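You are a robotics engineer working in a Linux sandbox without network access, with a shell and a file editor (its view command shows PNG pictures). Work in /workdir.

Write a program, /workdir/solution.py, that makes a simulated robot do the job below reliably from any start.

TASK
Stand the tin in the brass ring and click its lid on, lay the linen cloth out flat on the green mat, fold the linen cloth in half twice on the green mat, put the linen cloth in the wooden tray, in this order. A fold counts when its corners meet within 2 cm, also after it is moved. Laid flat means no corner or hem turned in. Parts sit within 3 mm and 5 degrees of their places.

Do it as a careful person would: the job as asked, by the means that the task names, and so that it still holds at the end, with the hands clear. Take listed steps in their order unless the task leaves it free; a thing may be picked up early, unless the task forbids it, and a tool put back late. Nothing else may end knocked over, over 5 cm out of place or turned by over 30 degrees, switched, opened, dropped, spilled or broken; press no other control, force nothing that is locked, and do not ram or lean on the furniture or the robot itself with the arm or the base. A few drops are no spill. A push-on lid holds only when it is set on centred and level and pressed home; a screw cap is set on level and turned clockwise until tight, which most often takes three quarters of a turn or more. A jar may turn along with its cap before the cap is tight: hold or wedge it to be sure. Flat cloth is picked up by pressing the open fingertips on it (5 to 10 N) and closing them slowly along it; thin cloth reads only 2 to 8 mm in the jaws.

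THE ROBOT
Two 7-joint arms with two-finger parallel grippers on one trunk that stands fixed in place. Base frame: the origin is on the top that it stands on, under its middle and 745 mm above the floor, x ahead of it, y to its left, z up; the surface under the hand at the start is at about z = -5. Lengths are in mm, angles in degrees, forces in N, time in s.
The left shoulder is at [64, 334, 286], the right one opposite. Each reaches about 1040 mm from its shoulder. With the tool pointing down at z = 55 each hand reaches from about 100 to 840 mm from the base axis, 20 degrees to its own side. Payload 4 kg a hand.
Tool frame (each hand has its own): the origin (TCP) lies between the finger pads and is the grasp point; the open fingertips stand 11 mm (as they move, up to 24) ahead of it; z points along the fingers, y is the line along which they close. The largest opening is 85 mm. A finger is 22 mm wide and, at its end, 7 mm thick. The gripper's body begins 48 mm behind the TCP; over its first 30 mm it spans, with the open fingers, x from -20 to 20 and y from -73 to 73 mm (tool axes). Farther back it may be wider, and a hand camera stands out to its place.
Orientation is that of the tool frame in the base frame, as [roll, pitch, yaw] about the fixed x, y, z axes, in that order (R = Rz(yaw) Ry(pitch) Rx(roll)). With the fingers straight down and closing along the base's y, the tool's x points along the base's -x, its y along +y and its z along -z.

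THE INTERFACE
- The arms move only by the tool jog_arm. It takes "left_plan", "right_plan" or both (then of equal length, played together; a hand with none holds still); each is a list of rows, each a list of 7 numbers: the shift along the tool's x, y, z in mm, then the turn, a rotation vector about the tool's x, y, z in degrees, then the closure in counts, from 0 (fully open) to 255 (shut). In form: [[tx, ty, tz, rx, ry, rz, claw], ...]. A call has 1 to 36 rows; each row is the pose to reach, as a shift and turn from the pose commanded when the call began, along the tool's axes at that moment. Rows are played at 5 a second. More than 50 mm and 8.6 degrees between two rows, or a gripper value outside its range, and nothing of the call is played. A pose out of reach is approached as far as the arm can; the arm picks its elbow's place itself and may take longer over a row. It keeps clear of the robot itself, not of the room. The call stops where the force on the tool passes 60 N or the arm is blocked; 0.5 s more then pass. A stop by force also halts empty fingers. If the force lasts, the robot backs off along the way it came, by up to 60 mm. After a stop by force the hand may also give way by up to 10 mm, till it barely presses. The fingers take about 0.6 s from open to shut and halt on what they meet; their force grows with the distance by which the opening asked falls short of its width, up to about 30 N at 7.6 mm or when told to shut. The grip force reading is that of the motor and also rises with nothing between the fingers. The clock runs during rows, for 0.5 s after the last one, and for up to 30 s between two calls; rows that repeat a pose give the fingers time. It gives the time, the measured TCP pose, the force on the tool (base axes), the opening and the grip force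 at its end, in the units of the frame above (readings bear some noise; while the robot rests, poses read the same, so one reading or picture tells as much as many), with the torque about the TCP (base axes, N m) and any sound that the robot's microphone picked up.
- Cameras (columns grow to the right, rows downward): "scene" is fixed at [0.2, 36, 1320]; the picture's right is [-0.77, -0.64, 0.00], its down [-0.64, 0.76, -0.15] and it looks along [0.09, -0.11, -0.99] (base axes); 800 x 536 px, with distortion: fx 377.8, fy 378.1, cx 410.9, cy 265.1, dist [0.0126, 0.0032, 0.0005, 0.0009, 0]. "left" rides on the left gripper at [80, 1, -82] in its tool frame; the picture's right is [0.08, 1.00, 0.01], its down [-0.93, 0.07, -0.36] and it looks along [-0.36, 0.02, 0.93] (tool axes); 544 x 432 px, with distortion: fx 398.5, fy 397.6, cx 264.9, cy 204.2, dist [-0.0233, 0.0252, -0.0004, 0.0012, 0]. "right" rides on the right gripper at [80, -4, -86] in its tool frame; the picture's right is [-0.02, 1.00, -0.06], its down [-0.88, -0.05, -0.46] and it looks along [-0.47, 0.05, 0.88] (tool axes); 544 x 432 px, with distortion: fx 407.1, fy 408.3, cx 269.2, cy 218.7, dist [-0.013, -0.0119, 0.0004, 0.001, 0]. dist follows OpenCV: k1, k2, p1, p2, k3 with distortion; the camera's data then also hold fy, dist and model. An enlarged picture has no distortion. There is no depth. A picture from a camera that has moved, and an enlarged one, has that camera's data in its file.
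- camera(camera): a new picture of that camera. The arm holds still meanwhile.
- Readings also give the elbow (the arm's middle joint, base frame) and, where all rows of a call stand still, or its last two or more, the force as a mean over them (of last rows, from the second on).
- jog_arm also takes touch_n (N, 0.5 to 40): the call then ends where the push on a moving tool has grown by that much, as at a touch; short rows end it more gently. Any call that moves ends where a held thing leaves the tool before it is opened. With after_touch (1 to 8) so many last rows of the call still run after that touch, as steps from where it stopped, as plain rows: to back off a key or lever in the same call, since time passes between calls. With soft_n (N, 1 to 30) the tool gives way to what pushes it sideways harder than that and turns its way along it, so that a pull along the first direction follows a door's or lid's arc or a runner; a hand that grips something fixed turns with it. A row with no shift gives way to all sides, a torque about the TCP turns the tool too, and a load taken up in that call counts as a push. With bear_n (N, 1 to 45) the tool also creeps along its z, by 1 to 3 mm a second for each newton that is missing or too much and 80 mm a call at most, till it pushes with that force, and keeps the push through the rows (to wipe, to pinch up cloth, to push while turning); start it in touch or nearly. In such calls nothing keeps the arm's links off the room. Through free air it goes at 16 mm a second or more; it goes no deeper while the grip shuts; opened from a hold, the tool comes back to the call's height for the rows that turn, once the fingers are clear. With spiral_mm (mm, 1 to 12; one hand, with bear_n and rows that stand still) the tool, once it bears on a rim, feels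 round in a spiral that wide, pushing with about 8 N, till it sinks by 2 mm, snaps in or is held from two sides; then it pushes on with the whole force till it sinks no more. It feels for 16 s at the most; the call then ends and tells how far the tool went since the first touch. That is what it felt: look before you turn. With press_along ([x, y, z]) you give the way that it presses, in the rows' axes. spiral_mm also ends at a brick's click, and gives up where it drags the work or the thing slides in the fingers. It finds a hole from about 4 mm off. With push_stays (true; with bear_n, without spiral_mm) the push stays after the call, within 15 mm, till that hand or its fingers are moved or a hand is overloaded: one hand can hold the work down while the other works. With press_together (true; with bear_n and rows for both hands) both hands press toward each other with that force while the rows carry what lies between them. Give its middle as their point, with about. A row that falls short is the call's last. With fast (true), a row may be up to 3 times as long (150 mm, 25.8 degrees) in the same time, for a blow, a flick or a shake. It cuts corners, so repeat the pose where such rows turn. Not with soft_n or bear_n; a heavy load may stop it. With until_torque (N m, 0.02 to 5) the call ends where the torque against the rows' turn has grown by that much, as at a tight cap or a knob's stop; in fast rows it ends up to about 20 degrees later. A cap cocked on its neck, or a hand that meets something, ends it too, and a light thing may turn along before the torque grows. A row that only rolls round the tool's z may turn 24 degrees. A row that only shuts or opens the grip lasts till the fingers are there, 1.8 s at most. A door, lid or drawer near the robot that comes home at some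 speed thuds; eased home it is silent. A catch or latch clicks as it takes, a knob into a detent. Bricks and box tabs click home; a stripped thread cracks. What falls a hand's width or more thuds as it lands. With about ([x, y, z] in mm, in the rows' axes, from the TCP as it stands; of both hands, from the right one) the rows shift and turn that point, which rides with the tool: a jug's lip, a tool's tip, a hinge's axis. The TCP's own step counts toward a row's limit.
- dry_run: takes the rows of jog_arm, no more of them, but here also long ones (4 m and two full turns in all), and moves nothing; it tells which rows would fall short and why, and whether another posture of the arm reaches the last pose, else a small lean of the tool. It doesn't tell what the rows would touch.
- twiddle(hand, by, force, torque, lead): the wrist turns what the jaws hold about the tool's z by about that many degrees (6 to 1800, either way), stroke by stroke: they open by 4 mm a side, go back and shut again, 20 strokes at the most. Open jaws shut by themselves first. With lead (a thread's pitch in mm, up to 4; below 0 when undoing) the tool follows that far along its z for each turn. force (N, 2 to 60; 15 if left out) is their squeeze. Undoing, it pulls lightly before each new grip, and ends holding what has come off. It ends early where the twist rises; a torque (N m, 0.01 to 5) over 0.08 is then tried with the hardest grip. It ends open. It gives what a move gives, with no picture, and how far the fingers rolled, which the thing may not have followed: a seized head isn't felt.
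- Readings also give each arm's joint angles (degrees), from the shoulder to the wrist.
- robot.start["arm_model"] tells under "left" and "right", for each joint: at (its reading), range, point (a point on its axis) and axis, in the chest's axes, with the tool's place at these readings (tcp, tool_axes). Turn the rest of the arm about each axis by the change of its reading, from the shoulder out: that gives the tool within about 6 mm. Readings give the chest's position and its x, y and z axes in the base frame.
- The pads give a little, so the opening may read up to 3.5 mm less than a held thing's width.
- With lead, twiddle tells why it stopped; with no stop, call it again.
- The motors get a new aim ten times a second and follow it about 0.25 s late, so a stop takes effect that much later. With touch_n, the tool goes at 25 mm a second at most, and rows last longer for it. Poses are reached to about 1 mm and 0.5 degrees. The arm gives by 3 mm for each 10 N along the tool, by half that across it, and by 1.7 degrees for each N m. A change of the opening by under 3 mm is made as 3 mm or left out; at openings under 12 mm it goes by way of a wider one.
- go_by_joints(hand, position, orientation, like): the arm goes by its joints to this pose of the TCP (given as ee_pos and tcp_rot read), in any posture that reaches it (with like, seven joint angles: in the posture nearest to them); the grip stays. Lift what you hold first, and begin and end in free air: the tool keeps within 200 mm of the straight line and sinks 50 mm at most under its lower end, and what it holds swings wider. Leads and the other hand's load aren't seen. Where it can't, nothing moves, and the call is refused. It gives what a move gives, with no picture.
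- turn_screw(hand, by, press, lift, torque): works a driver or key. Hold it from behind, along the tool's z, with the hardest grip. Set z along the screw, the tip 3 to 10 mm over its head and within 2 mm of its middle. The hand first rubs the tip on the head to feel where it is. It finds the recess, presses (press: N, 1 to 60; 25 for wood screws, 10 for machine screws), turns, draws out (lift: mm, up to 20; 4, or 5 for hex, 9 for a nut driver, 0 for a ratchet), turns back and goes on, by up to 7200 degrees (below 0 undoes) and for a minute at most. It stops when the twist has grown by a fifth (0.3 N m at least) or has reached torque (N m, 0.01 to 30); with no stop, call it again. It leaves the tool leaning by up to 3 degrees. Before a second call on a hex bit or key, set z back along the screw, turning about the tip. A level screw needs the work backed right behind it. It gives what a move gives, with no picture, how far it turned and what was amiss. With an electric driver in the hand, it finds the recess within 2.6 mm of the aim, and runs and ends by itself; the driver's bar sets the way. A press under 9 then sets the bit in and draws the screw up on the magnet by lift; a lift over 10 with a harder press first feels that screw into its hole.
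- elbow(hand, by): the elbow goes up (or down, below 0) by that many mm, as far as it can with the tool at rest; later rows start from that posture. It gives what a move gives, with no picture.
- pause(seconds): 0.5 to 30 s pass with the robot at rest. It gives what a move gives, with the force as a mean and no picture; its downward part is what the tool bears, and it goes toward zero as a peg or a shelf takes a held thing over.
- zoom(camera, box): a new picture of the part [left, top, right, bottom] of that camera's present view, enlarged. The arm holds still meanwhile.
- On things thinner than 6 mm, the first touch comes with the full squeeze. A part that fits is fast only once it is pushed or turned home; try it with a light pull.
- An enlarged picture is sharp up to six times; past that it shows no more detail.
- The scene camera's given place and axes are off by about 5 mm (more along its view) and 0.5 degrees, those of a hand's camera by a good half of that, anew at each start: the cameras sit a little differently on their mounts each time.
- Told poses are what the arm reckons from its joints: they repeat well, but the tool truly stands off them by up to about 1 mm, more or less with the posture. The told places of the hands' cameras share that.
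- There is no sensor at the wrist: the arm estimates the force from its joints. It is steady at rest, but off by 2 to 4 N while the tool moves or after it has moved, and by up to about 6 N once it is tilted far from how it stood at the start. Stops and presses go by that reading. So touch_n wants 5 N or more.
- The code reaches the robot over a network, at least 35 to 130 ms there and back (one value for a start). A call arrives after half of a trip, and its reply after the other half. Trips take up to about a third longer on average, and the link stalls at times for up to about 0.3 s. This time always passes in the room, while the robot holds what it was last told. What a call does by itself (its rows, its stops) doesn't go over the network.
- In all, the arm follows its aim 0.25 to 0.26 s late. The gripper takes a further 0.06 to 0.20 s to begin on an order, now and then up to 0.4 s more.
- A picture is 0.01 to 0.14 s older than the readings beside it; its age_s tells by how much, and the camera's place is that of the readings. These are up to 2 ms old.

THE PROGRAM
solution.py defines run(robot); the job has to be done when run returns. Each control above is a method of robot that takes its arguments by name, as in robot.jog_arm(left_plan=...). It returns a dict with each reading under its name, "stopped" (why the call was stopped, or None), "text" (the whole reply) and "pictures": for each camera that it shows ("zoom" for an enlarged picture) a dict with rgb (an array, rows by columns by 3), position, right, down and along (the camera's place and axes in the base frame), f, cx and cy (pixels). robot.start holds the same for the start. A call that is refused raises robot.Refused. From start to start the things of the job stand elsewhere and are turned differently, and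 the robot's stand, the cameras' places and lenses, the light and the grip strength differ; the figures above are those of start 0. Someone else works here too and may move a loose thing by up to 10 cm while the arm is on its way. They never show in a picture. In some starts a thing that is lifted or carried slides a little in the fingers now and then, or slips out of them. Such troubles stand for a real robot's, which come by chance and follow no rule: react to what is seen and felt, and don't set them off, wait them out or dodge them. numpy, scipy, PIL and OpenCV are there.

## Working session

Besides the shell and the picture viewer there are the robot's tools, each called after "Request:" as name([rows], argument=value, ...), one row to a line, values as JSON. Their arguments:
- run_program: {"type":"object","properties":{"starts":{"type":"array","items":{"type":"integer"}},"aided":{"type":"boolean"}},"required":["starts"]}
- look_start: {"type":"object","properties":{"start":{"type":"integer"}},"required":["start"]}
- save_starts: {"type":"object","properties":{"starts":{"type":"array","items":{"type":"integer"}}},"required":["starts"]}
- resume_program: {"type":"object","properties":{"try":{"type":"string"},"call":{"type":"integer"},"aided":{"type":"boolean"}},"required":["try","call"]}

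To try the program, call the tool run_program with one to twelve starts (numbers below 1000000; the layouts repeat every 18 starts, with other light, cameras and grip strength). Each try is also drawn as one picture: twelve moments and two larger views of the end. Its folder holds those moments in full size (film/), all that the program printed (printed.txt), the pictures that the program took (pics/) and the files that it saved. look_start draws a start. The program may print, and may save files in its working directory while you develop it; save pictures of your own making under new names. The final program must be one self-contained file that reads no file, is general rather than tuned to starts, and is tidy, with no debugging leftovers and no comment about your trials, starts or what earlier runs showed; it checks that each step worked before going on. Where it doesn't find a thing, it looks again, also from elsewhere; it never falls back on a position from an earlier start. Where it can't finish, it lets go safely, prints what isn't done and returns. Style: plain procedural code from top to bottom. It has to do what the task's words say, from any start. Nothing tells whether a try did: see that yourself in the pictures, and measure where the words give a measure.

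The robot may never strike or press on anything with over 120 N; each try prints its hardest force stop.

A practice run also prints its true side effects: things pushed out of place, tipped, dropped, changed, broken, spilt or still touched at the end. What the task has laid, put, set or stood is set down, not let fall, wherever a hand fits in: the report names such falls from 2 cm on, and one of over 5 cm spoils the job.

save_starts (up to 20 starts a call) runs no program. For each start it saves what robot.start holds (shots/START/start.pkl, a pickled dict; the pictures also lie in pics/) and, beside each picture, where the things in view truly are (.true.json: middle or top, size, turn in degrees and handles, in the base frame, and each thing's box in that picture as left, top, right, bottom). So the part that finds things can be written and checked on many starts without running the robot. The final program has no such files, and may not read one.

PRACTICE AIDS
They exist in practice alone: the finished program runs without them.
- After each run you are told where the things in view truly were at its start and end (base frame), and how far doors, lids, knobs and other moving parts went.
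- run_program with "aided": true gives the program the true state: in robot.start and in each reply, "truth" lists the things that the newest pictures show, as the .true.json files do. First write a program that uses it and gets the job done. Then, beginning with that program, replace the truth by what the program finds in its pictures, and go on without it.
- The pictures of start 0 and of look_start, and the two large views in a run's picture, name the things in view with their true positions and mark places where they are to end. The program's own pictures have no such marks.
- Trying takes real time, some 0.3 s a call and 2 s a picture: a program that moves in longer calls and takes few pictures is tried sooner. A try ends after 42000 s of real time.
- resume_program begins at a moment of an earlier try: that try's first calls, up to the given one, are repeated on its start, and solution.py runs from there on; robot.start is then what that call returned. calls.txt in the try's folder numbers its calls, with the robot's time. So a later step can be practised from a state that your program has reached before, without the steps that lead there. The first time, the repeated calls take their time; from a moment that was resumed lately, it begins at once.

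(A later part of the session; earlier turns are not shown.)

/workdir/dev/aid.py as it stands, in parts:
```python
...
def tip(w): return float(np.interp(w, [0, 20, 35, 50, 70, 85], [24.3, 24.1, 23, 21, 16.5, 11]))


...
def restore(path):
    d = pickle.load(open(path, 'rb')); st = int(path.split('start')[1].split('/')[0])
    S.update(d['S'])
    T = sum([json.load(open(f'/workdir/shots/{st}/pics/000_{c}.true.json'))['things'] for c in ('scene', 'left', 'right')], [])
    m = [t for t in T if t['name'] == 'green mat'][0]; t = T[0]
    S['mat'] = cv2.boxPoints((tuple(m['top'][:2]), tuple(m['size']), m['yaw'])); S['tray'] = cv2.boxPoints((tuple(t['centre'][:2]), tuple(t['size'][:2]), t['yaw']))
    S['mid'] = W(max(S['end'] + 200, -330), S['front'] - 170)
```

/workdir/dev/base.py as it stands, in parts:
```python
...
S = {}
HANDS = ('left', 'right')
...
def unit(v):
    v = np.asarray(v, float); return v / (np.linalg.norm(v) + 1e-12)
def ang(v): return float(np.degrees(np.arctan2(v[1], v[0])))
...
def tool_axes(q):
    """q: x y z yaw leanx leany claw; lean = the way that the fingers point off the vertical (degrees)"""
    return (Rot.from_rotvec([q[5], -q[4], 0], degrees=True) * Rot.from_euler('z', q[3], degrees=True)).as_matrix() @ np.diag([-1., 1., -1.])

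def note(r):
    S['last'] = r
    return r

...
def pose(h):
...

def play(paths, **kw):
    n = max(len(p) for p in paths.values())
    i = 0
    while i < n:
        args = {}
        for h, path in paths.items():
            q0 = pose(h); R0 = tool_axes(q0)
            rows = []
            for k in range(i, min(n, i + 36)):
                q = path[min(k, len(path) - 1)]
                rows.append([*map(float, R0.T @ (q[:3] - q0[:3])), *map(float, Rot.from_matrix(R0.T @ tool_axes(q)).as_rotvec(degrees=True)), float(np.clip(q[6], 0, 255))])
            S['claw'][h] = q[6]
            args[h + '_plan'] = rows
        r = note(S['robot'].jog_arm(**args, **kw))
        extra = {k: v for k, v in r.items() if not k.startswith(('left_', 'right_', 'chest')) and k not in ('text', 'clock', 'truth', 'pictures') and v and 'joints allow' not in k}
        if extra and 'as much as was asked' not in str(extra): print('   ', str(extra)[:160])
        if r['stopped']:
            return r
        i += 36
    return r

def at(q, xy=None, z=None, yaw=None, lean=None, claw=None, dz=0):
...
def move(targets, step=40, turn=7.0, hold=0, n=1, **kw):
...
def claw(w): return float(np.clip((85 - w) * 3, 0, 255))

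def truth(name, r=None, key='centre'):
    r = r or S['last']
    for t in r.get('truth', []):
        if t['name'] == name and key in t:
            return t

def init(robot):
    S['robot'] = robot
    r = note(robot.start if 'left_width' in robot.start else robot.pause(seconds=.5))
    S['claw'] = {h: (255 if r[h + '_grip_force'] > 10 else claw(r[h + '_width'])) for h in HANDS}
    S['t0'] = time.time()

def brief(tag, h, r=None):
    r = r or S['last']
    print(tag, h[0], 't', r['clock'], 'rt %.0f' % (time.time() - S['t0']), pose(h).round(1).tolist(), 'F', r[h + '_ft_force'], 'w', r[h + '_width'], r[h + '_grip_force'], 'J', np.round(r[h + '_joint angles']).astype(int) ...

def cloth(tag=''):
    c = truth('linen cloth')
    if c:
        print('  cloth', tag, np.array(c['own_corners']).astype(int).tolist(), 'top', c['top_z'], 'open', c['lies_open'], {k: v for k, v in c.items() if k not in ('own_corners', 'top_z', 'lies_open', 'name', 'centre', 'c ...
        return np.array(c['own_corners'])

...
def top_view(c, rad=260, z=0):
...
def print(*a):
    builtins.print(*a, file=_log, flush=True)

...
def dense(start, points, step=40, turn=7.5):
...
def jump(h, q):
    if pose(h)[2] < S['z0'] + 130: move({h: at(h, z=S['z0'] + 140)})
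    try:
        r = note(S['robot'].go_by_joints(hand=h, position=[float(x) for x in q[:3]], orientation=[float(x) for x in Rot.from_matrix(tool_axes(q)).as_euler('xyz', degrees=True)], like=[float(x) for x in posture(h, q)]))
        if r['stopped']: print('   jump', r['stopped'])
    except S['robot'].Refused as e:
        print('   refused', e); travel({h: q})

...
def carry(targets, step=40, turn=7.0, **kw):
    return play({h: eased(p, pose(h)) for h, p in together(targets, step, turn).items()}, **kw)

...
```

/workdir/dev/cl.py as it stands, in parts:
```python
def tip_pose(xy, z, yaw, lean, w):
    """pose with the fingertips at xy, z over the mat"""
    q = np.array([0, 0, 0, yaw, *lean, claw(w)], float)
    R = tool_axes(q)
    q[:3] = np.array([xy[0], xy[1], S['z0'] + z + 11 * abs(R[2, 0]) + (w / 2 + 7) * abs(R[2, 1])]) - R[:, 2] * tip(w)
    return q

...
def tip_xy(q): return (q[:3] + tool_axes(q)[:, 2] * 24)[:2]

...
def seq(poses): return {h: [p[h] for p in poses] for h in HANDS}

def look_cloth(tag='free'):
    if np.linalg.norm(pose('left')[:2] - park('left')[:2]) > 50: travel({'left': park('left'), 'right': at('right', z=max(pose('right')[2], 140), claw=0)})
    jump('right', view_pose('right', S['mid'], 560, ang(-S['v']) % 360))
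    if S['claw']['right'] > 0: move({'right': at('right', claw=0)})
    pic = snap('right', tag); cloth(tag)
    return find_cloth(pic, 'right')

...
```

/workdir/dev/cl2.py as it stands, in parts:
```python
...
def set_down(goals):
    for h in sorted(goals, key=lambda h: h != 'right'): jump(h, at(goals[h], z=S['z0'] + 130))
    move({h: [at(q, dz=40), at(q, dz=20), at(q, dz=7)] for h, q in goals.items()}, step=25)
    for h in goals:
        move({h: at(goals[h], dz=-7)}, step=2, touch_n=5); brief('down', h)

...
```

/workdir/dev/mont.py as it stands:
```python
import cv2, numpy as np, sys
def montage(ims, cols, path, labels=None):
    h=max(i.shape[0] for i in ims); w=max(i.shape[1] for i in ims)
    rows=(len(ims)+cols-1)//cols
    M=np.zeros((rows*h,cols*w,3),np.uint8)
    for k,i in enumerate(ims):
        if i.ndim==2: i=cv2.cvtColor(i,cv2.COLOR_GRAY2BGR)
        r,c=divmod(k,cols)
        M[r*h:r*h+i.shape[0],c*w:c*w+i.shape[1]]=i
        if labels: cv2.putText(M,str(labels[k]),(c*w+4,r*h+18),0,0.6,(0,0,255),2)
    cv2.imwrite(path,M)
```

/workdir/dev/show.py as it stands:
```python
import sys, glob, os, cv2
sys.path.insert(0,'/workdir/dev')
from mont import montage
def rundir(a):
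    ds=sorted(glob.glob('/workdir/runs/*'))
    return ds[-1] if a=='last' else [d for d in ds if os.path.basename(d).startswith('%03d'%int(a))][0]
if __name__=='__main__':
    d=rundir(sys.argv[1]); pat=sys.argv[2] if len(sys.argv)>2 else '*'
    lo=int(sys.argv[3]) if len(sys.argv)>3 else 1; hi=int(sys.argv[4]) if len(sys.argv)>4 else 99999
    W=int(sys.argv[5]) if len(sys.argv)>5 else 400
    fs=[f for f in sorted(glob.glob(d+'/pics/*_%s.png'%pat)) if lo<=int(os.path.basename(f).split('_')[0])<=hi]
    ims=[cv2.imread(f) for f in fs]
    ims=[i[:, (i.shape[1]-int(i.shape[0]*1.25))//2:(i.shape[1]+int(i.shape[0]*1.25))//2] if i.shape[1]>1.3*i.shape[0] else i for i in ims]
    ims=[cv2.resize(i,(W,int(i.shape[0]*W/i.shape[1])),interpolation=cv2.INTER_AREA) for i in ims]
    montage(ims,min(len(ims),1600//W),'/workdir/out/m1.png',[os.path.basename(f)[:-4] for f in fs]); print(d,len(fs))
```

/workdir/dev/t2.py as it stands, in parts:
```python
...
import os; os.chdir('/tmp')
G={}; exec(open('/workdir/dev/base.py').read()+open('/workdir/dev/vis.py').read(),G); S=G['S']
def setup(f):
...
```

View /workdir/out/m1.png

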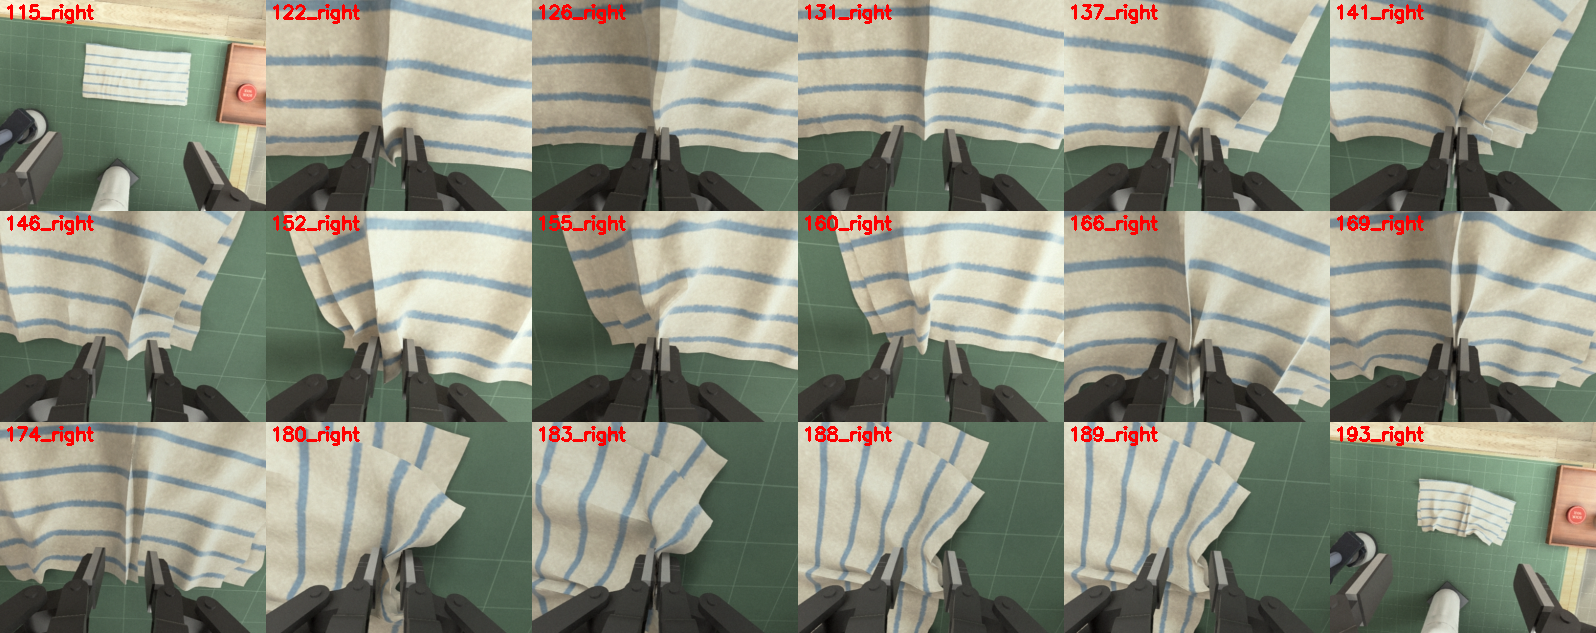

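```bash
cd /workdir; python3 - <<'E'
s=open('dev/base.py').read()
s=s.replace("def play(paths, **kw):","def play(paths, start=None, **kw):")
s=s.replace("q0 = pose(h); R0 = tool_axes(q0)\n            rows","q0 = path[min(i, len(path)) - 1] if i else start[h] if start else pose(h); R0 = tool_axes(q0)\n            rows")
open('dev/base.py','w').write(s)
E
cat > dev/e12.py <<'E'
def see():
    S['last']['truth'] = S['robot'].camera(camera='right')['truth']
    return np.array(truth('linen cloth')['own_corners'])[:, :2]
def run(robot):
    init(robot); restore('/workdir/runs/006_start14/snap02.pkl')
    u, v, F = S['u'], S['v'], S['front']
    h = 'right'; first = True
    P = see()
    for press, step in ((.7, 4), (3, 4), (6, 4), (3, 1), (3, 10), (10, 2)):
        D, C, B, A = P
        e = unit(A + B - C - D); f = np.array([e[1], -e[0]])
        way = -e if (C - D) @ e >= 0 else e
        q = tip_pose(D + e * 45 + f * 14, 0, ang(-f) % 360, [0, 0], 0)
        if first: jump(h, at(q, z=130))
        first = False
        move({h: [at(q, dz=30), at(q, dz=6)]}, step=25)
        move({h: at(q, dz=-7)}, step=2, touch_n=5); a = at(h, dz=-press); b = at(a, a[:2] + way * 20)
        play({h: [a, a, a] + dense(a, [b], step) + [b]}); Fz = S['last']['right_ft_force']
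        play({h: [at(b, dz=press + 2), at(b, dz=press + 20)]}, start={h: b})
        Q = see(); print(press, step, Fz, 'way', way @ e, 'bottom', ((Q - P) @ way)[0].round(), 'top', ((Q - P) @ way)[1].round()); P = Q
    for along, w, inner, tilt, press in ((0, 40, 30, 2, 2.5), (90, 30, 20, 2, 2.5), (-80, 50, 40, 0, 2.5)):
        D, C, B, A = see(); print('edge', along, w, inner, tilt, press); cloth()
        e = unit(A + B - C - D); f = np.array([e[1], -e[0]]); m = (A + B + C + D) / 4
        q = tip_pose(m + e * along + f * (inner - w / 2), 0, ang(e), f * tilt, w)
        move({h: [at(h, z=70), at(q, z=70), at(q, dz=6)]}, step=25)
        move({h: at(q, dz=-7)}, step=2, touch_n=5); down = pose(h); brief('down', h)
        path = [at(down, down[:2] + f * (w - x) / 2, dz=tip(x) - tip(w) - press - (w - x) / 2 * np.radians(tilt), claw=claw(x)) for x in [w, *np.linspace(w, 14, 5), 7, 0, 0, 0]]
        play({h: path[:6]}); brief('half', h); robot.camera(camera=h)
        play({h: path[6:] + [at(path[-1], dz=d) for d in (4, 8, 20, 30, 40, 40, 40)]}, start={h: path[5]}); brief('lift', h); see(); cloth()
        move({h: at(h, down[:2] - f * 10, dz=-30)}, step=10); move({h: at(h, claw=claw(30))}, n=2, hold=1); move({h: at(h, dz=40)})
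    see(); look_cloth()
E
cat dev/base.py dev/vis.py dev/aid.py dev/cl.py dev/cl2.py dev/e12.py > solution.py
```

```text
(no output)
```

Request:
resume_program(try="runs/010_start14", call=87, aided=true)

```text
start 14: the program ran to its end; ended at 322 s after 68 calls; force stops 0; side effects: none; picture: runs/013_start14/film.png
truly, at the start (base frame, mm): wooden tray middle [628.0, -475.0, 7.0], turned 128.0 degrees; wax tin middle [608.0, -502.0, 17.0], turned 128.0 degrees; tin lid middle [560.0, -424.0, 7.0], turned 128.0 degrees; linen cloth middle [424.0, -641.0, 14.0], its own corners [[449.0, -617.0, -5.0], [435.0, -523.0, 13.0], [332.0, -717.0, -5.0], [484.0, -691.0, -5.0]], 27% lying open; green mat top [120.0, -165.0, -6.0], turned 129.0 degrees; wooden tray top [603.0, -443.0, 1.0], turned 128.0 degrees; letter i block middle [537.0, -673.0, 5.0], turned 84.0 degrees; wooden reglet middle [556.0, -779.0, 4.0], turned 129.0 degrees; spring quoin middle [439.0, -847.0, 11.0], turned -180.0 degrees; metal furniture bar middle [533.0, -862.0, 5.0], turned 114.0 degrees; star block middle [679.0, -723.0, 7.0], turned 141.0 degrees; letter b block middle [673.0, -828.0, 6.0], turned 89.0 degrees
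truly, at the end (base frame, mm): wooden tray middle [628.0, -475.0, 7.0], turned 128.0 degrees; wax tin middle [608.0, -502.0, 17.0], turned 128.0 degrees; tin lid middle [560.0, -424.0, 7.0], turned 128.0 degrees; linen cloth middle [393.0, -240.0, -3.0], its own corners [[469.0, -384.0, 1.0], [416.0, -400.0, -5.0], [216.0, -208.0, -4.0], [241.0, -203.0, -5.0]], 50% lying open; green mat top [120.0, -165.0, -6.0], turned 129.0 degrees; wooden tray top [603.0, -443.0, 1.0], turned 128.0 degrees
```

```bash
cd /workdir; d=$(ls -d runs/* | tail -1); cut -c1-125 $d/log.txt; python3 dev/show.py last '[zr]*' 115 999 266
```

```text
0.7 4 [-0.6, 1.6, 3.2] way -0.9999999999999969 bottom 18.0 top 18.0
3 4 [-0.5, 2.3, 7.3] way -0.9999999999999969 bottom 19.0 top 18.0
6 4 [-1.9, 3.8, 14.5] way -0.999999999999997 bottom 20.0 top 20.0
3 1 [-0.7, 1.7, 8.8] way -0.9999999999999968 bottom 19.0 top 19.0
3 10 [-0.4, 1.3, 7.0] way -0.9999999999999969 bottom 19.0 top 20.0
10 2 [-3.4, 4.0, 22.6] way -0.999999999999997 bottom 6.0 top 11.0
edge 0 40 30 2 2.5
  cloth  [[478, -389, -5], [475, -391, -5], [230, -178, -3], [234, -175, -5]] top 6.0 open 0.5 {}
down r t 273.3 rt 135 [360.8, -276.7, 18.3, 138.7, 1.2, 1.6, 135.0] F [0.8, -0.8, -0.6] w 40.3 0.1 J [13, 34, 6, 135, -26, 11
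half r t 275.1 rt 141 [369.3, -267.5, 20.1, 138.6, 1.8, 1.6, 213.0] F [-1.6, -1.6, 7.4] w 14.1 0.3 J [16, 34, 8, 134, -27, 12
lift r t 278.0 rt 155 [373.7, -261.4, 57.0, 138.5, 1.3, 1.4, 255.0] F [0.1, -0.3, -0.7] w 1.9 8.3 J [22, 28, 15, 131, -23, 22
  cloth  [[468, -392, -5], [436, -377, -5], [239, -209, -4], [246, -209, -5]] top 52.0 open 0.46 {}
edge 90 30 20 2 2.5
  cloth  [[470, -393, -5], [438, -383, -4], [218, -213, -4], [243, -207, -5]] top 21.0 open 0.48 {}
    {'right hand out of reach, approached as far as the arm can': 'row 7 (row 7: joint 4 at its end (1 is at the shoulder); s
    {'right hand out of reach, approached as far as the arm can': 'row 8 (row 8: joint 4 at its end (1 is at the shoulder); s
down r t 290.8 rt 175 [277.0, -239.3, 22.9, 141.6, 0.7, 1.2, 165.0] F [0.5, -0.7, -0.5] w 30.0 0.1 J [-26, 73, -86, 145, 85, 
half r t 292.6 rt 179 [282.1, -232.2, 21.0, 141.6, 0.7, 1.1, 213.0] F [0.0, -0.1, 0.2] w 14.1 0.1 J [-24, 73, -85, 144, 85, 7
lift r t 295.4 rt 185 [286.2, -226.9, 61.0, 141.6, 0.7, 1.2, 255.0] F [0.6, 0.2, -1.0] w 0.0 26.0 J [-26, 68, -92, 141, 75, 7
  cloth  [[470, -393, -5], [438, -383, -4], [218, -209, -4], [243, -203, -5]] top 20.0 open 0.48 {}
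    {'right hand out of reach, approached as far as the arm can': 'row 4 (row 4: joint 4 at its end (1 is at the shoulder); s
edge -80 50 40 0 2.5
  cloth  [[470, -393, -5], [438, -383, -4], [218, -209, -4], [243, -203, -5]] top 20.0 open 0.48 {}
down r t 303.9 rt 195 [413.5, -335.4, 17.3, 140.9, -0.2, 0.0, 105.0] F [0.5, -0.1, 0.8] w 50.0 0.1 J [-46, 77, -84, 122, 82, 
half r t 305.7 rt 200 [424.8, -322.8, 20.6, 140.9, -0.0, -0.2, 213.0] F [-0.6, -1.7, 6.6] w 13.7 0.0 J [-44, 76, -83, 120, 81
lift r t 308.5 rt 214 [429.4, -316.5, 58.0, 140.8, -0.4, 0.0, 255.0] F [0.1, -0.7, -1.0] w 2.2 10.1 J [-44, 73, -88, 118, 76,
  cloth  [[465, -379, -2], [434, -360, 30], [217, -208, -4], [242, -203, -5]] top 51.0 open 0.47 {}
  cloth free [[469, -384, 1], [416, -400, -5], [216, -208, -4], [241, -203, -5]] top 16.0 open 0.5 {}
/workdir/runs/013_start14 20
```

View /workdir/out/m1.png

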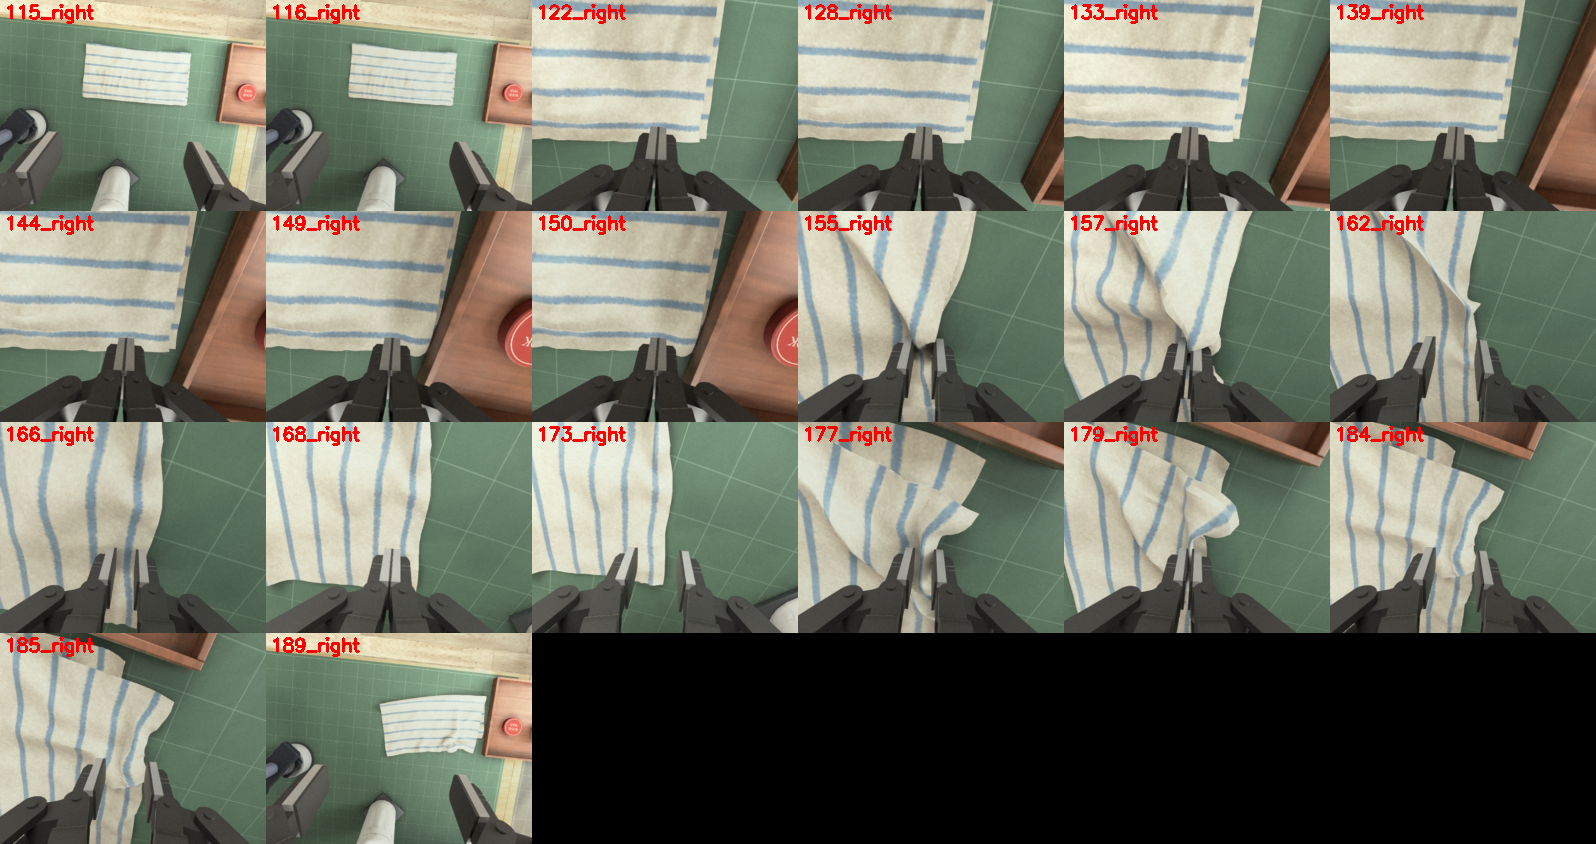

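```bash
cd /workdir; cat > dev/e13.py <<'E'
def see(h='right'):
    S['last']['truth'] = S['robot'].camera(camera=h)['truth']
    return cloth()[:, :2]
def shut(down, w, press, xs): return [at(down, dz=tip(x) - tip(w) - press, claw=claw(x)) for x in xs]
def run(robot):
    init(robot); restore('/workdir/runs/006_start14/snap02.pkl')
    u, v, F = S['u'], S['v'], S['front']
    D, C, B, A = see()
    e = unit(A + B - C - D); f = np.array([e[1], -e[0]]); m = (A + B + C + D) / 4
    yaw = ang(-f) % 360; w = 70
    def both(c, z, w, span): return {'left': tip_pose(c + f * span / 2, z, yaw, -f * 10, w), 'right': tip_pose(c - f * span / 2, z, yaw, f * 0, w)}
    c = m + f * 83
    set_down(both(c, 0, w, 140))
    down = {h: pose(h) for h in HANDS}
    p = shut(down['left'], w, 2.5, [w, *np.linspace(w, 0, 9), 0, 0])
    play({'left': p + [at(p[-1], dz=d) for d in (5, 15, 25)], 'right': [at('right', dz=12)]}); brief('left up', 'left'); see()
    p = shut(down['right'], w, 2.5, [w, w, *np.linspace(w, 0, 13), 0, 0])
    play({'right': [at(down['right'], dz=4)] + p[:7]}); brief('a', 'right'); see()
    play({'right': p[7:12]}, start={'right': p[6]}); brief('b', 'right'); see()
    play({'right': p[12:] + [at(p[-1], dz=d) for d in (5, 15, 25)]}, start={'right': p[11]}); brief('c', 'right'); see()
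    carry(seq([both(c, 30, 0, 138), both(c + e * 20, 175, 0, 138)]), step=25)
    for h in HANDS: brief('up', h)
    top_view(c); cloth()
    carry(seq([both(c - e * 140, 18, 0, 138), both(c - e * 170, 8, 0, 138)]), step=25)
    top_view(c); cloth('laid')
    move({h: at(h, claw=claw(30)) for h in HANDS}, n=2, hold=1)
    move({h: at(h, pose(h)[:2] + f * s * 30, dz=15) for h, s in zip(HANDS, (1, -1))}, step=15)
    move({h: at(h, dz=100) for h in HANDS}); see()
E
cat dev/base.py dev/vis.py dev/aid.py dev/cl.py dev/cl2.py dev/e13.py > solution.py
```

```text
(no output)
```

Request:
resume_program(try="runs/010_start14", call=87, aided=true)

```text
start 14: the program ran to its end; ended at 266 s after 23 calls; force stops 0; side effects: none; picture: runs/014_start14/film.png
truly, at the start (base frame, mm): wooden tray middle [628.0, -475.0, 7.0], turned 128.0 degrees; wax tin middle [608.0, -502.0, 17.0], turned 128.0 degrees; tin lid middle [560.0, -424.0, 7.0], turned 128.0 degrees; linen cloth middle [424.0, -641.0, 14.0], its own corners [[449.0, -617.0, -5.0], [435.0, -523.0, 13.0], [332.0, -717.0, -5.0], [484.0, -691.0, -5.0]], 27% lying open; green mat top [120.0, -165.0, -6.0], turned 129.0 degrees; wooden tray top [603.0, -443.0, 1.0], turned 128.0 degrees; letter i block middle [537.0, -673.0, 5.0], turned 84.0 degrees; wooden reglet middle [556.0, -779.0, 4.0], turned 129.0 degrees; spring quoin middle [439.0, -847.0, 11.0], turned -180.0 degrees; metal furniture bar middle [533.0, -862.0, 5.0], turned 114.0 degrees; star block middle [679.0, -723.0, 7.0], turned 141.0 degrees; letter b block middle [673.0, -828.0, 6.0], turned 89.0 degrees
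truly, at the end (base frame, mm): wooden tray middle [628.0, -475.0, 7.0], turned 128.0 degrees; wax tin middle [608.0, -502.0, 17.0], turned 128.0 degrees; tin lid middle [560.0, -424.0, 7.0], turned 128.0 degrees; linen cloth middle [433.0, -236.0, -2.0], its own corners [[323.0, -212.0, -5.0], [334.0, -240.0, -5.0], [320.0, -216.0, -2.0], [323.0, -212.0, -4.0]], 26% lying open; green mat top [120.0, -165.0, -6.0], turned 129.0 degrees; wooden tray top [603.0, -443.0, 1.0], turned 128.0 degrees; letter i block middle [537.0, -673.0, 5.0], turned 84.0 degrees
```

```bash
cd /workdir; d=$(ls -d runs/* | tail -1); cut -c1-125 $d/log.txt; python3 dev/show.py last '[zr]*' 115 999 400
```

```text
  cloth  [[403, -320, -5], [397, -318, -5], [188, -59, -3], [192, -58, -5]] top 7.0 open 0.5 {}
down l t 239.5 rt 13 [416.7, -91.7, 13.0, 218.9, -7.8, -6.3, 45.0] F [-1.1, 0.8, 2.8] w 70.3 0.5 J [44, 53, 0, 82, -14, 47, -
down r t 241.1 rt 16 [304.2, -180.5, 13.2, 218.8, -0.3, -0.1, 45.0] F [-0.4, 0.5, 0.8] w 70.3 0.7 J [31, 34, 0, 136, 0, 10, 8
left up l t 246.0 rt 35 [416.0, -91.2, 43.8, 218.8, -7.7, -6.3, 255.0] F [-1.8, 0.3, 2.8] w 2.2 31.7 J [45, 50, 1, 82, -14, 5
  cloth  [[419, -294, -5], [412, -293, -5], [218, -50, -3], [222, -49, -5]] top 49.0 open 0.44 {}
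a r t 248.3 rt 48 [305.5, -180.3, 18.0, 218.8, 0.2, 0.1, 115.0] F [0.9, 0.7, 5.4] w 46.6 1.5 J [31, 33, 0, 137, 0, 10, 7]
  cloth  [[410, -290, -5], [402, -288, -5], [219, -63, -3], [223, -62, -5]] top 49.0 open 0.41 {}
b r t 251.1 rt 66 [305.4, -180.1, 21.1, 218.8, 0.1, 0.1, 202.5] F [1.9, -0.6, 5.0] w 17.0 2.6 J [31, 33, 0, 136, 0, 11, 8]
  cloth  [[395, -288, -5], [384, -284, -5], [219, -82, -3], [223, -77, -5]] top 48.0 open 0.39 {}
c r t 253.6 rt 82 [304.3, -180.5, 44.4, 218.7, -0.1, 0.2, 255.0] F [0.8, 1.1, -0.8] w 3.7 6.5 J [30, 28, -1, 136, 0, 16, 8]
  cloth  [[381, -286, -5], [364, -275, -5], [217, -89, -3], [221, -84, -5]] top 53.0 open 0.37 {}
up l t 256.5 rt 98 [404.4, -75.8, 194.4, 218.9, -8.0, -6.2, 255.0] F [-0.8, 0.4, 2.4] w 2.2 31.8 J [45, 36, 2, 77, -12, 68, -
up r t 256.5 rt 98 [293.6, -164.4, 192.8, 218.7, -0.1, -0.2, 255.0] F [0.6, 0.4, -0.5] w 3.7 7.0 J [34, 6, -2, 124, 0, 50, 3]
  cloth  [[284, -170, 30], [287, -184, 55], [270, -161, 38], [283, -170, 33]] top 201.0 open 0.06 {}
  cloth laid [[323, -212, -5], [335, -240, -5], [320, -217, -2], [322, -212, -4]] top 36.0 open 0.22 {}
    {'left hand out of reach, approached as far as the arm can': 'row 3 (row 3: joint 4 at its end (1 is at the shoulder); sh
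  cloth  [[323, -212, -5], [334, -240, -5], [320, -216, -2], [323, -212, -4]] top 17.0 open 0.26 {}
/workdir/runs/014_start14 9
```

View /workdir/out/m1.png

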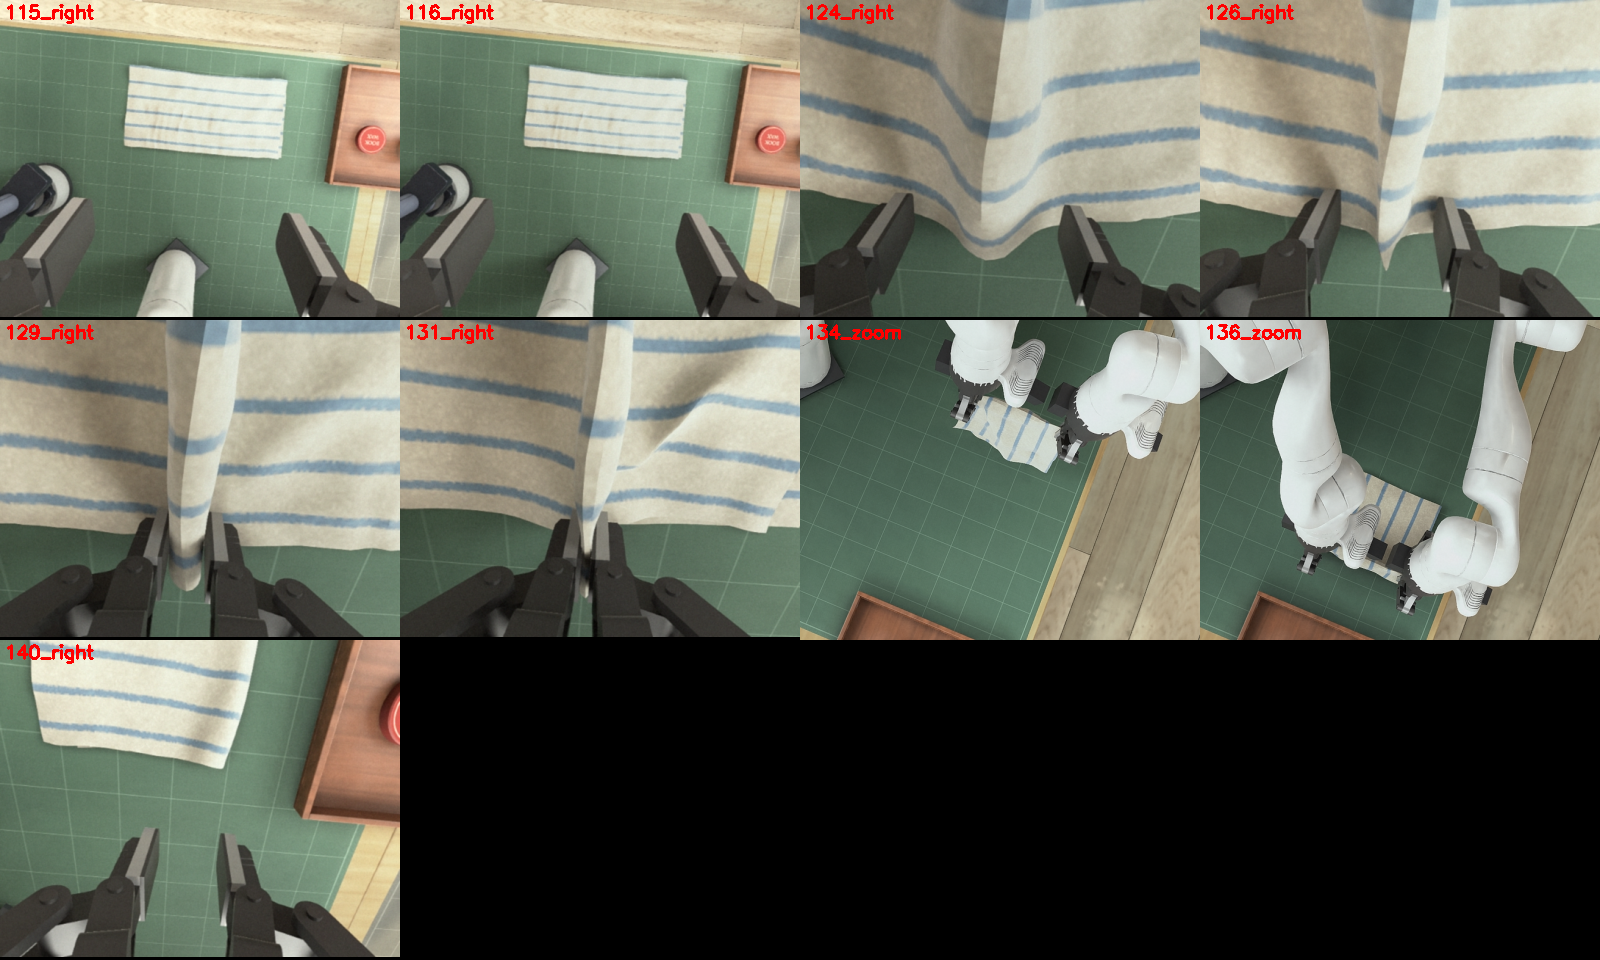

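```bash
cd /workdir; cat > dev/e13.py <<'E'
def see(h='right'):
    S['last']['truth'] = S['robot'].camera(camera=h)['truth']
    return cloth()[:, :2]
def shut(down, w, press, xs): return [at(down, dz=tip(x) - tip(w) - press, claw=claw(x)) for x in xs]
def run(robot):
    init(robot); restore('/workdir/runs/006_start14/snap02.pkl')
    u, v, F = S['u'], S['v'], S['front']
    D, C, B, A = see()
    e = unit(A + B - C - D); f = np.array([e[1], -e[0]]); m = (A + B + C + D) / 4
    yaw = ang(-f) % 360; w = 50
    def both(c, z, w, span): return {'left': tip_pose(c + f * span / 2, z, yaw, -f * 10, w), 'right': tip_pose(c - f * span / 2, z, yaw, f * 0, w)}
    c = m + f * 83
    g = both(c, 0, w, 140); r = tip_pose(m + f * 26, 4, yaw, [0, 0], 60)
    jump('right', at(r, z=130)); move({'right': at(r, dz=55)})
    set_down({'left': g['left']})
    p = shut(pose('left'), w, 2.5, [w, *np.linspace(w, 0, 7), 0, 0])
    play({'left': p + [at(p[-1], dz=d) for d in (5, 15, 25, 35)]}); brief('left up', 'left'); see()
    move({'left': at('left', dz=20)}, step=10); see()
    move({'left': at('left', dz=15)}, step=10); see()
    move({'right': r}, step=15); see()
    play({'right': shut(r, 60, 0, [*np.linspace(60, 0, 8), 0, 0])}); brief('a', 'right'); see()
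    carry(seq([both(c, 70, 0, 136), both(c + e * 60, 175, 0, 136)]), step=25)
    for h in HANDS: brief('up', h)
    top_view(c); cloth()
    carry(seq([both(c - e * 100, 18, 0, 136), both(c - e * 130, 8, 0, 136)]), step=25)
    top_view(c); cloth('laid')
    move({h: at(h, claw=claw(30)) for h in HANDS}, n=2, hold=1)
    move({h: at(h, pose(h)[:2] + f * s * 30, dz=15) for h, s in zip(HANDS, (1, -1))}, step=15)
    move({h: at(h, dz=100) for h in HANDS}); see()
E
cat dev/base.py dev/vis.py dev/aid.py dev/cl.py dev/cl2.py dev/e13.py > solution.py
```

```text
(no output)
```

Request:
resume_program(try="runs/010_start14", call=87, aided=true)

```text
start 14: the program ran to its end; ended at 273 s after 25 calls; force stops 0; side effects: none; picture: runs/015_start14/film.png
truly, at the start (base frame, mm): wooden tray middle [628.0, -475.0, 7.0], turned 128.0 degrees; wax tin middle [608.0, -502.0, 17.0], turned 128.0 degrees; tin lid middle [560.0, -424.0, 7.0], turned 128.0 degrees; linen cloth middle [424.0, -641.0, 14.0], its own corners [[449.0, -617.0, -5.0], [435.0, -523.0, 13.0], [332.0, -717.0, -5.0], [484.0, -691.0, -5.0]], 27% lying open; green mat top [120.0, -165.0, -6.0], turned 129.0 degrees; wooden tray top [603.0, -443.0, 1.0], turned 128.0 degrees; letter i block middle [537.0, -673.0, 5.0], turned 84.0 degrees; wooden reglet middle [556.0, -779.0, 4.0], turned 129.0 degrees; spring quoin middle [439.0, -847.0, 11.0], turned -180.0 degrees; metal furniture bar middle [533.0, -862.0, 5.0], turned 114.0 degrees; star block middle [679.0, -723.0, 7.0], turned 141.0 degrees; letter b block middle [673.0, -828.0, 6.0], turned 89.0 degrees
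truly, at the end (base frame, mm): wooden tray middle [628.0, -475.0, 7.0], turned 128.0 degrees; wax tin middle [608.0, -502.0, 17.0], turned 128.0 degrees; tin lid middle [560.0, -424.0, 7.0], turned 128.0 degrees; linen cloth middle [400.0, -210.0, 1.0], its own corners [[302.0, -227.0, -5.0], [333.0, -242.0, -5.0], [291.0, -221.0, -2.0], [314.0, -209.0, -5.0]], 24% lying open; wooden tray top [603.0, -443.0, 1.0], turned 128.0 degrees; letter i block middle [537.0, -673.0, 5.0], turned 84.0 degrees
```

```bash
cd /workdir; d=$(ls -d runs/* | tail -1); cut -c1-125 $d/log.txt; python3 dev/show.py last '[zr]*' 117 999 400; tail -1 $d/calls.txt
```

```text
  cloth  [[403, -320, -5], [397, -318, -5], [188, -59, -3], [192, -58, -5]] top 7.0 open 0.5 {}
down l t 240.7 rt 15 [415.7, -90.8, 17.8, 218.8, -7.0, -5.5, 105.0] F [-0.9, 0.6, 3.8] w 50.3 0.2 J [45, 52, 0, 83, -13, 47, 
left up l t 245.1 rt 31 [416.1, -90.2, 52.9, 218.9, -7.3, -5.5, 255.0] F [-0.5, 1.2, 1.5] w 2.2 25.9 J [45, 49, 1, 82, -12, 5
  cloth  [[412, -305, -5], [405, -303, -4], [208, -56, -3], [211, -54, -5]] top 45.0 open 0.46 {}
  cloth  [[414, -295, -5], [407, -293, -5], [218, -59, -3], [221, -58, -5]] top 64.0 open 0.44 {}
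  cloth  [[414, -284, -5], [407, -283, -4], [228, -63, -3], [231, -61, -5]] top 79.0 open 0.41 {}
  cloth  [[415, -284, -5], [408, -282, -4], [229, -63, -3], [232, -61, -5]] top 80.0 open 0.4 {}
a r t 261.9 rt 114 [315.3, -172.2, 22.0, 218.8, 0.1, 0.1, 255.0] F [1.4, -0.4, 0.2] w 3.7 6.5 J [31, 33, 0, 134, 1, 13, 6]
  cloth  [[396, -274, -5], [384, -269, -5], [236, -92, -2], [239, -86, -5]] top 79.0 open 0.35 {}
up l t 265.0 rt 133 [378.5, -44.6, 195.0, 218.9, -7.8, -6.2, 255.0] F [-2.2, 0.3, 2.8] w 2.2 25.7 J [44, 31, 1, 86, -12, 64, 
up r t 265.0 rt 133 [269.0, -132.9, 193.5, 218.9, 0.2, 0.0, 255.0] F [1.1, -0.4, -1.0] w 3.7 6.6 J [39, 6, -4, 124, 1, 50, -5
  cloth  [[261, -170, 40], [268, -192, 79], [212, -128, 70], [246, -144, 44]] top 209.0 open 0.1 {}
  cloth laid [[304, -230, -5], [333, -242, -5], [293, -224, -1], [315, -210, -5]] top 40.0 open 0.2 {}
  cloth  [[302, -227, -5], [333, -242, -5], [291, -221, -2], [314, -209, -5]] top 17.0 open 0.24 {}
/workdir/runs/015_start14 8
112 273.0 s camera
```

View /workdir/out/m1.png

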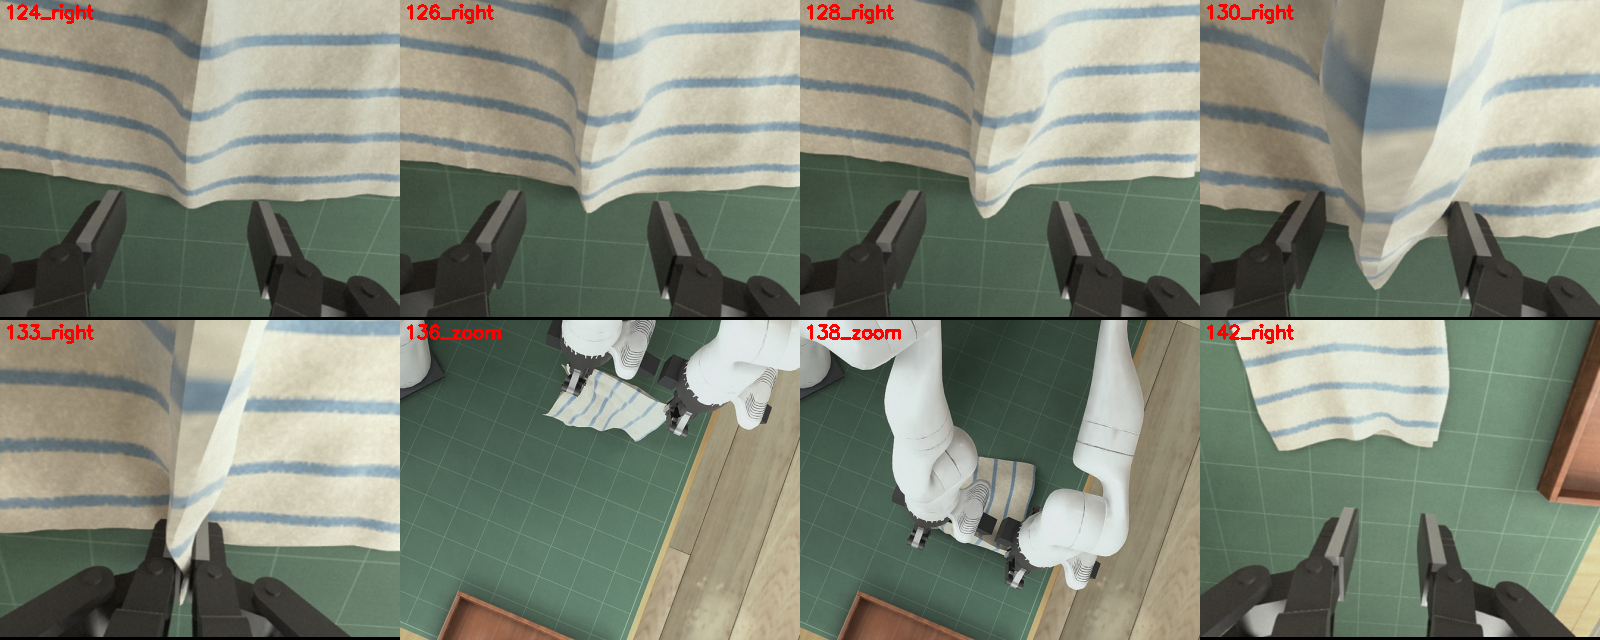

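```bash
cd /workdir; tail -12 runs/015_start14/calls.txt | paste - - - -; cat > dev/e14.py <<'E'
def see(h='right'):
    S['last']['truth'] = S['robot'].camera(camera=h)['truth']
    c = truth('linen cloth'); P = np.array(c['own_corners']); t = tip_xy(pose('right'))
    print(S['last']['clock'], 'w', S['last']['right_width'], [[round((p[:2] - t) @ S['u']), round((p[:2] - t) @ S['v']), round(p[2] - pose('right')[2] + 24)] for p in P], 'top', round(c['top_z'] - pose('right')[2] + 24), c['lies_open'])
def run(robot):
    init(robot); restore('/workdir/runs/006_start14/snap02.pkl'); S['claw'] = {h: 255 for h in HANDS}
    u, v, F = S['u'], S['v'], S['front']
    D, C, B, A = np.array([[403, -320], [397, -318], [188, -59], [192, -58.]])
    e = unit(A + B - C - D); f = np.array([e[1], -e[0]]); m = (A + B + C + D) / 4
    yaw = ang(-f) % 360
    def both(c, z, w, span): return {'left': tip_pose(c + f * span / 2, z, yaw, -f * 10, w), 'right': tip_pose(c - f * span / 2, z, yaw, f * 0, w)}
    c = m + f * 83
    for z in (60, 100, 140, 170):
        carry(seq([both(c, z, 0, 134)]), step=12); see('scene')
    for i in range(3): note(robot.pause(seconds=.7)); see('scene')
    top_view(c, 150)
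    for a, z in ((30, 135), (70, 100), (110, 60), (150, 20), (175, 8)):
        carry(seq([both(c - e * a, z, 0, 134)]), step=12); see('scene')
    top_view(c - e * 90, 150)
    move({h: at(h, claw=claw(16)) for h in HANDS}, n=2, hold=1)
    move({h: at(h, pose(h)[:2] - e * 35, dz=5) for h in HANDS}, step=10); see()
    move({h: at(h, dz=100) for h in HANDS}); see()
E
cat dev/base.py dev/vis.py dev/aid.py dev/cl.py dev/cl2.py dev/e14.py > solution.py
```

```text
101 249.1 s camera	102 261.9 s jog_arm	103 262.0 s camera	104 265.0 s jog_arm
105 265.1 s camera	106 265.2 s zoom	107 268.8 s jog_arm	108 268.9 s zoom
109 270.5 s jog_arm	110 271.6 s jog_arm	111 272.8 s jog_arm	112 273.0 s camera
```

Request:
resume_program(try="runs/015_start14", call=104, aided=true)

```text
start 14: the program ran to its end; ended at 297 s after 32 calls; force stops 0; side effects: none; picture: runs/016_start14/film.png
truly, at the start (base frame, mm): wooden tray middle [628.0, -475.0, 7.0], turned 128.0 degrees; wax tin middle [608.0, -502.0, 17.0], turned 128.0 degrees; tin lid middle [560.0, -424.0, 7.0], turned 128.0 degrees; linen cloth middle [424.0, -641.0, 14.0], its own corners [[449.0, -617.0, -5.0], [435.0, -523.0, 13.0], [332.0, -717.0, -5.0], [484.0, -691.0, -5.0]], 27% lying open; green mat top [120.0, -165.0, -6.0], turned 129.0 degrees; wooden tray top [603.0, -443.0, 1.0], turned 128.0 degrees; letter i block middle [537.0, -673.0, 5.0], turned 84.0 degrees; wooden reglet middle [556.0, -779.0, 4.0], turned 129.0 degrees; spring quoin middle [439.0, -847.0, 11.0], turned -180.0 degrees; metal furniture bar middle [533.0, -862.0, 5.0], turned 114.0 degrees; star block middle [679.0, -723.0, 7.0], turned 141.0 degrees; letter b block middle [673.0, -828.0, 6.0],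 turned 89.0 degrees
truly, at the end (base frame, mm): wooden tray middle [628.0, -475.0, 7.0], turned 128.0 degrees; wax tin middle [608.0, -502.0, 17.0], turned 128.0 degrees; tin lid middle [560.0, -424.0, 7.0], turned 128.0 degrees; linen cloth middle [427.0, -248.0, 0.0], its own corners [[314.0, -249.0, -5.0], [351.0, -271.0, -5.0], [316.0, -260.0, -2.0], [315.0, -253.0, -5.0]], 25% lying open; green mat top [120.0, -165.0, -6.0], turned 129.0 degrees; wooden tray top [603.0, -443.0, 1.0], turned 128.0 degrees; letter i block middle [537.0, -673.0, 5.0], turned 84.0 degrees
```

```bash
cd /workdir; d=$(ls -d runs/* | tail -1); cut -c1-145 $d/log.txt; python3 dev/show.py last '[zr]*' 135 999 400; tail -1 $d/calls.txt; ls $d/film
```

```text
268.6 w 3.7 [[1, -32, -59], [-20, -18, -59], [73, -9, -59], [70, -4, -59]] top 40 0.16
270.9 w 3.7 [[5, -35, -99], [-20, -22, -99], [58, -20, -99], [53, -18, -99]] top 40 0.13
273.2 w 3.7 [[-17, -32, -131], [-29, -27, -104], [23, -35, -106], [7, -24, -124]] top 39 0.1
275.2 w 3.7 [[-15, -33, -130], [-28, -28, -103], [25, -35, -105], [8, -22, -124]] top 40 0.1
276.6 w 3.7 [[-14, -34, -130], [-28, -28, -104], [26, -35, -105], [8, -22, -124]] top 40 0.1
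278.0 w 3.7 [[-14, -34, -130], [-28, -28, -104], [26, -35, -105], [8, -22, -124]] top 40 0.1
279.4 w 3.7 [[-14, -34, -130], [-28, -28, -104], [26, -35, -105], [8, -22, -124]] top 40 0.1
281.8 w 3.7 [[-13, -34, -130], [-28, -27, -104], [27, -34, -106], [10, -23, -124]] top 39 0.1
284.3 w 3.7 [[31, -38, -98], [-14, -22, -98], [56, -23, -98], [53, -21, -98]] top 40 0.13
286.8 w 3.7 [[71, -39, -59], [28, -24, -59], [85, -34, -59], [83, -32, -59]] top 40 0.16
289.2 w 3.7 [[107, -42, -20], [66, -25, -20], [101, -47, -17], [105, -42, -20]] top 40 0.21
291.3 w 4.4 [[114, -38, -7], [75, -21, -7], [104, -42, -3], [109, -39, -7]] top 39 0.2
    {'left hand out of reach, approached as far as the arm can': 'row 1 (row 1: joint 4 at its end (1 is at the shoulder); short by 5.0 mm and 0.
293.9 w 15.5 [[125, -38, -8], [84, -23, -8], [115, -44, -5], [121, -40, -8]] top 38 0.23
    {'left hand out of reach, approached as far as the arm can': 'row 2 (row 2: joint 4 at its end (1 is at the shoulder); short by 23.0 mm and 0
296.4 w 15.5 [[125, -38, -75], [85, -24, -75], [115, -44, -72], [121, -40, -75]] top -53 0.25
/workdir/runs/016_start14 4
136 296.5 s camera
00_225s.png
01_237s.png
02_269s.png
03_271s.png
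04_275s.png
05_277s.png
06_279s.png
07_280s.png
08_284s.png
09_287s.png
10_291s.png
11_297s.png
```

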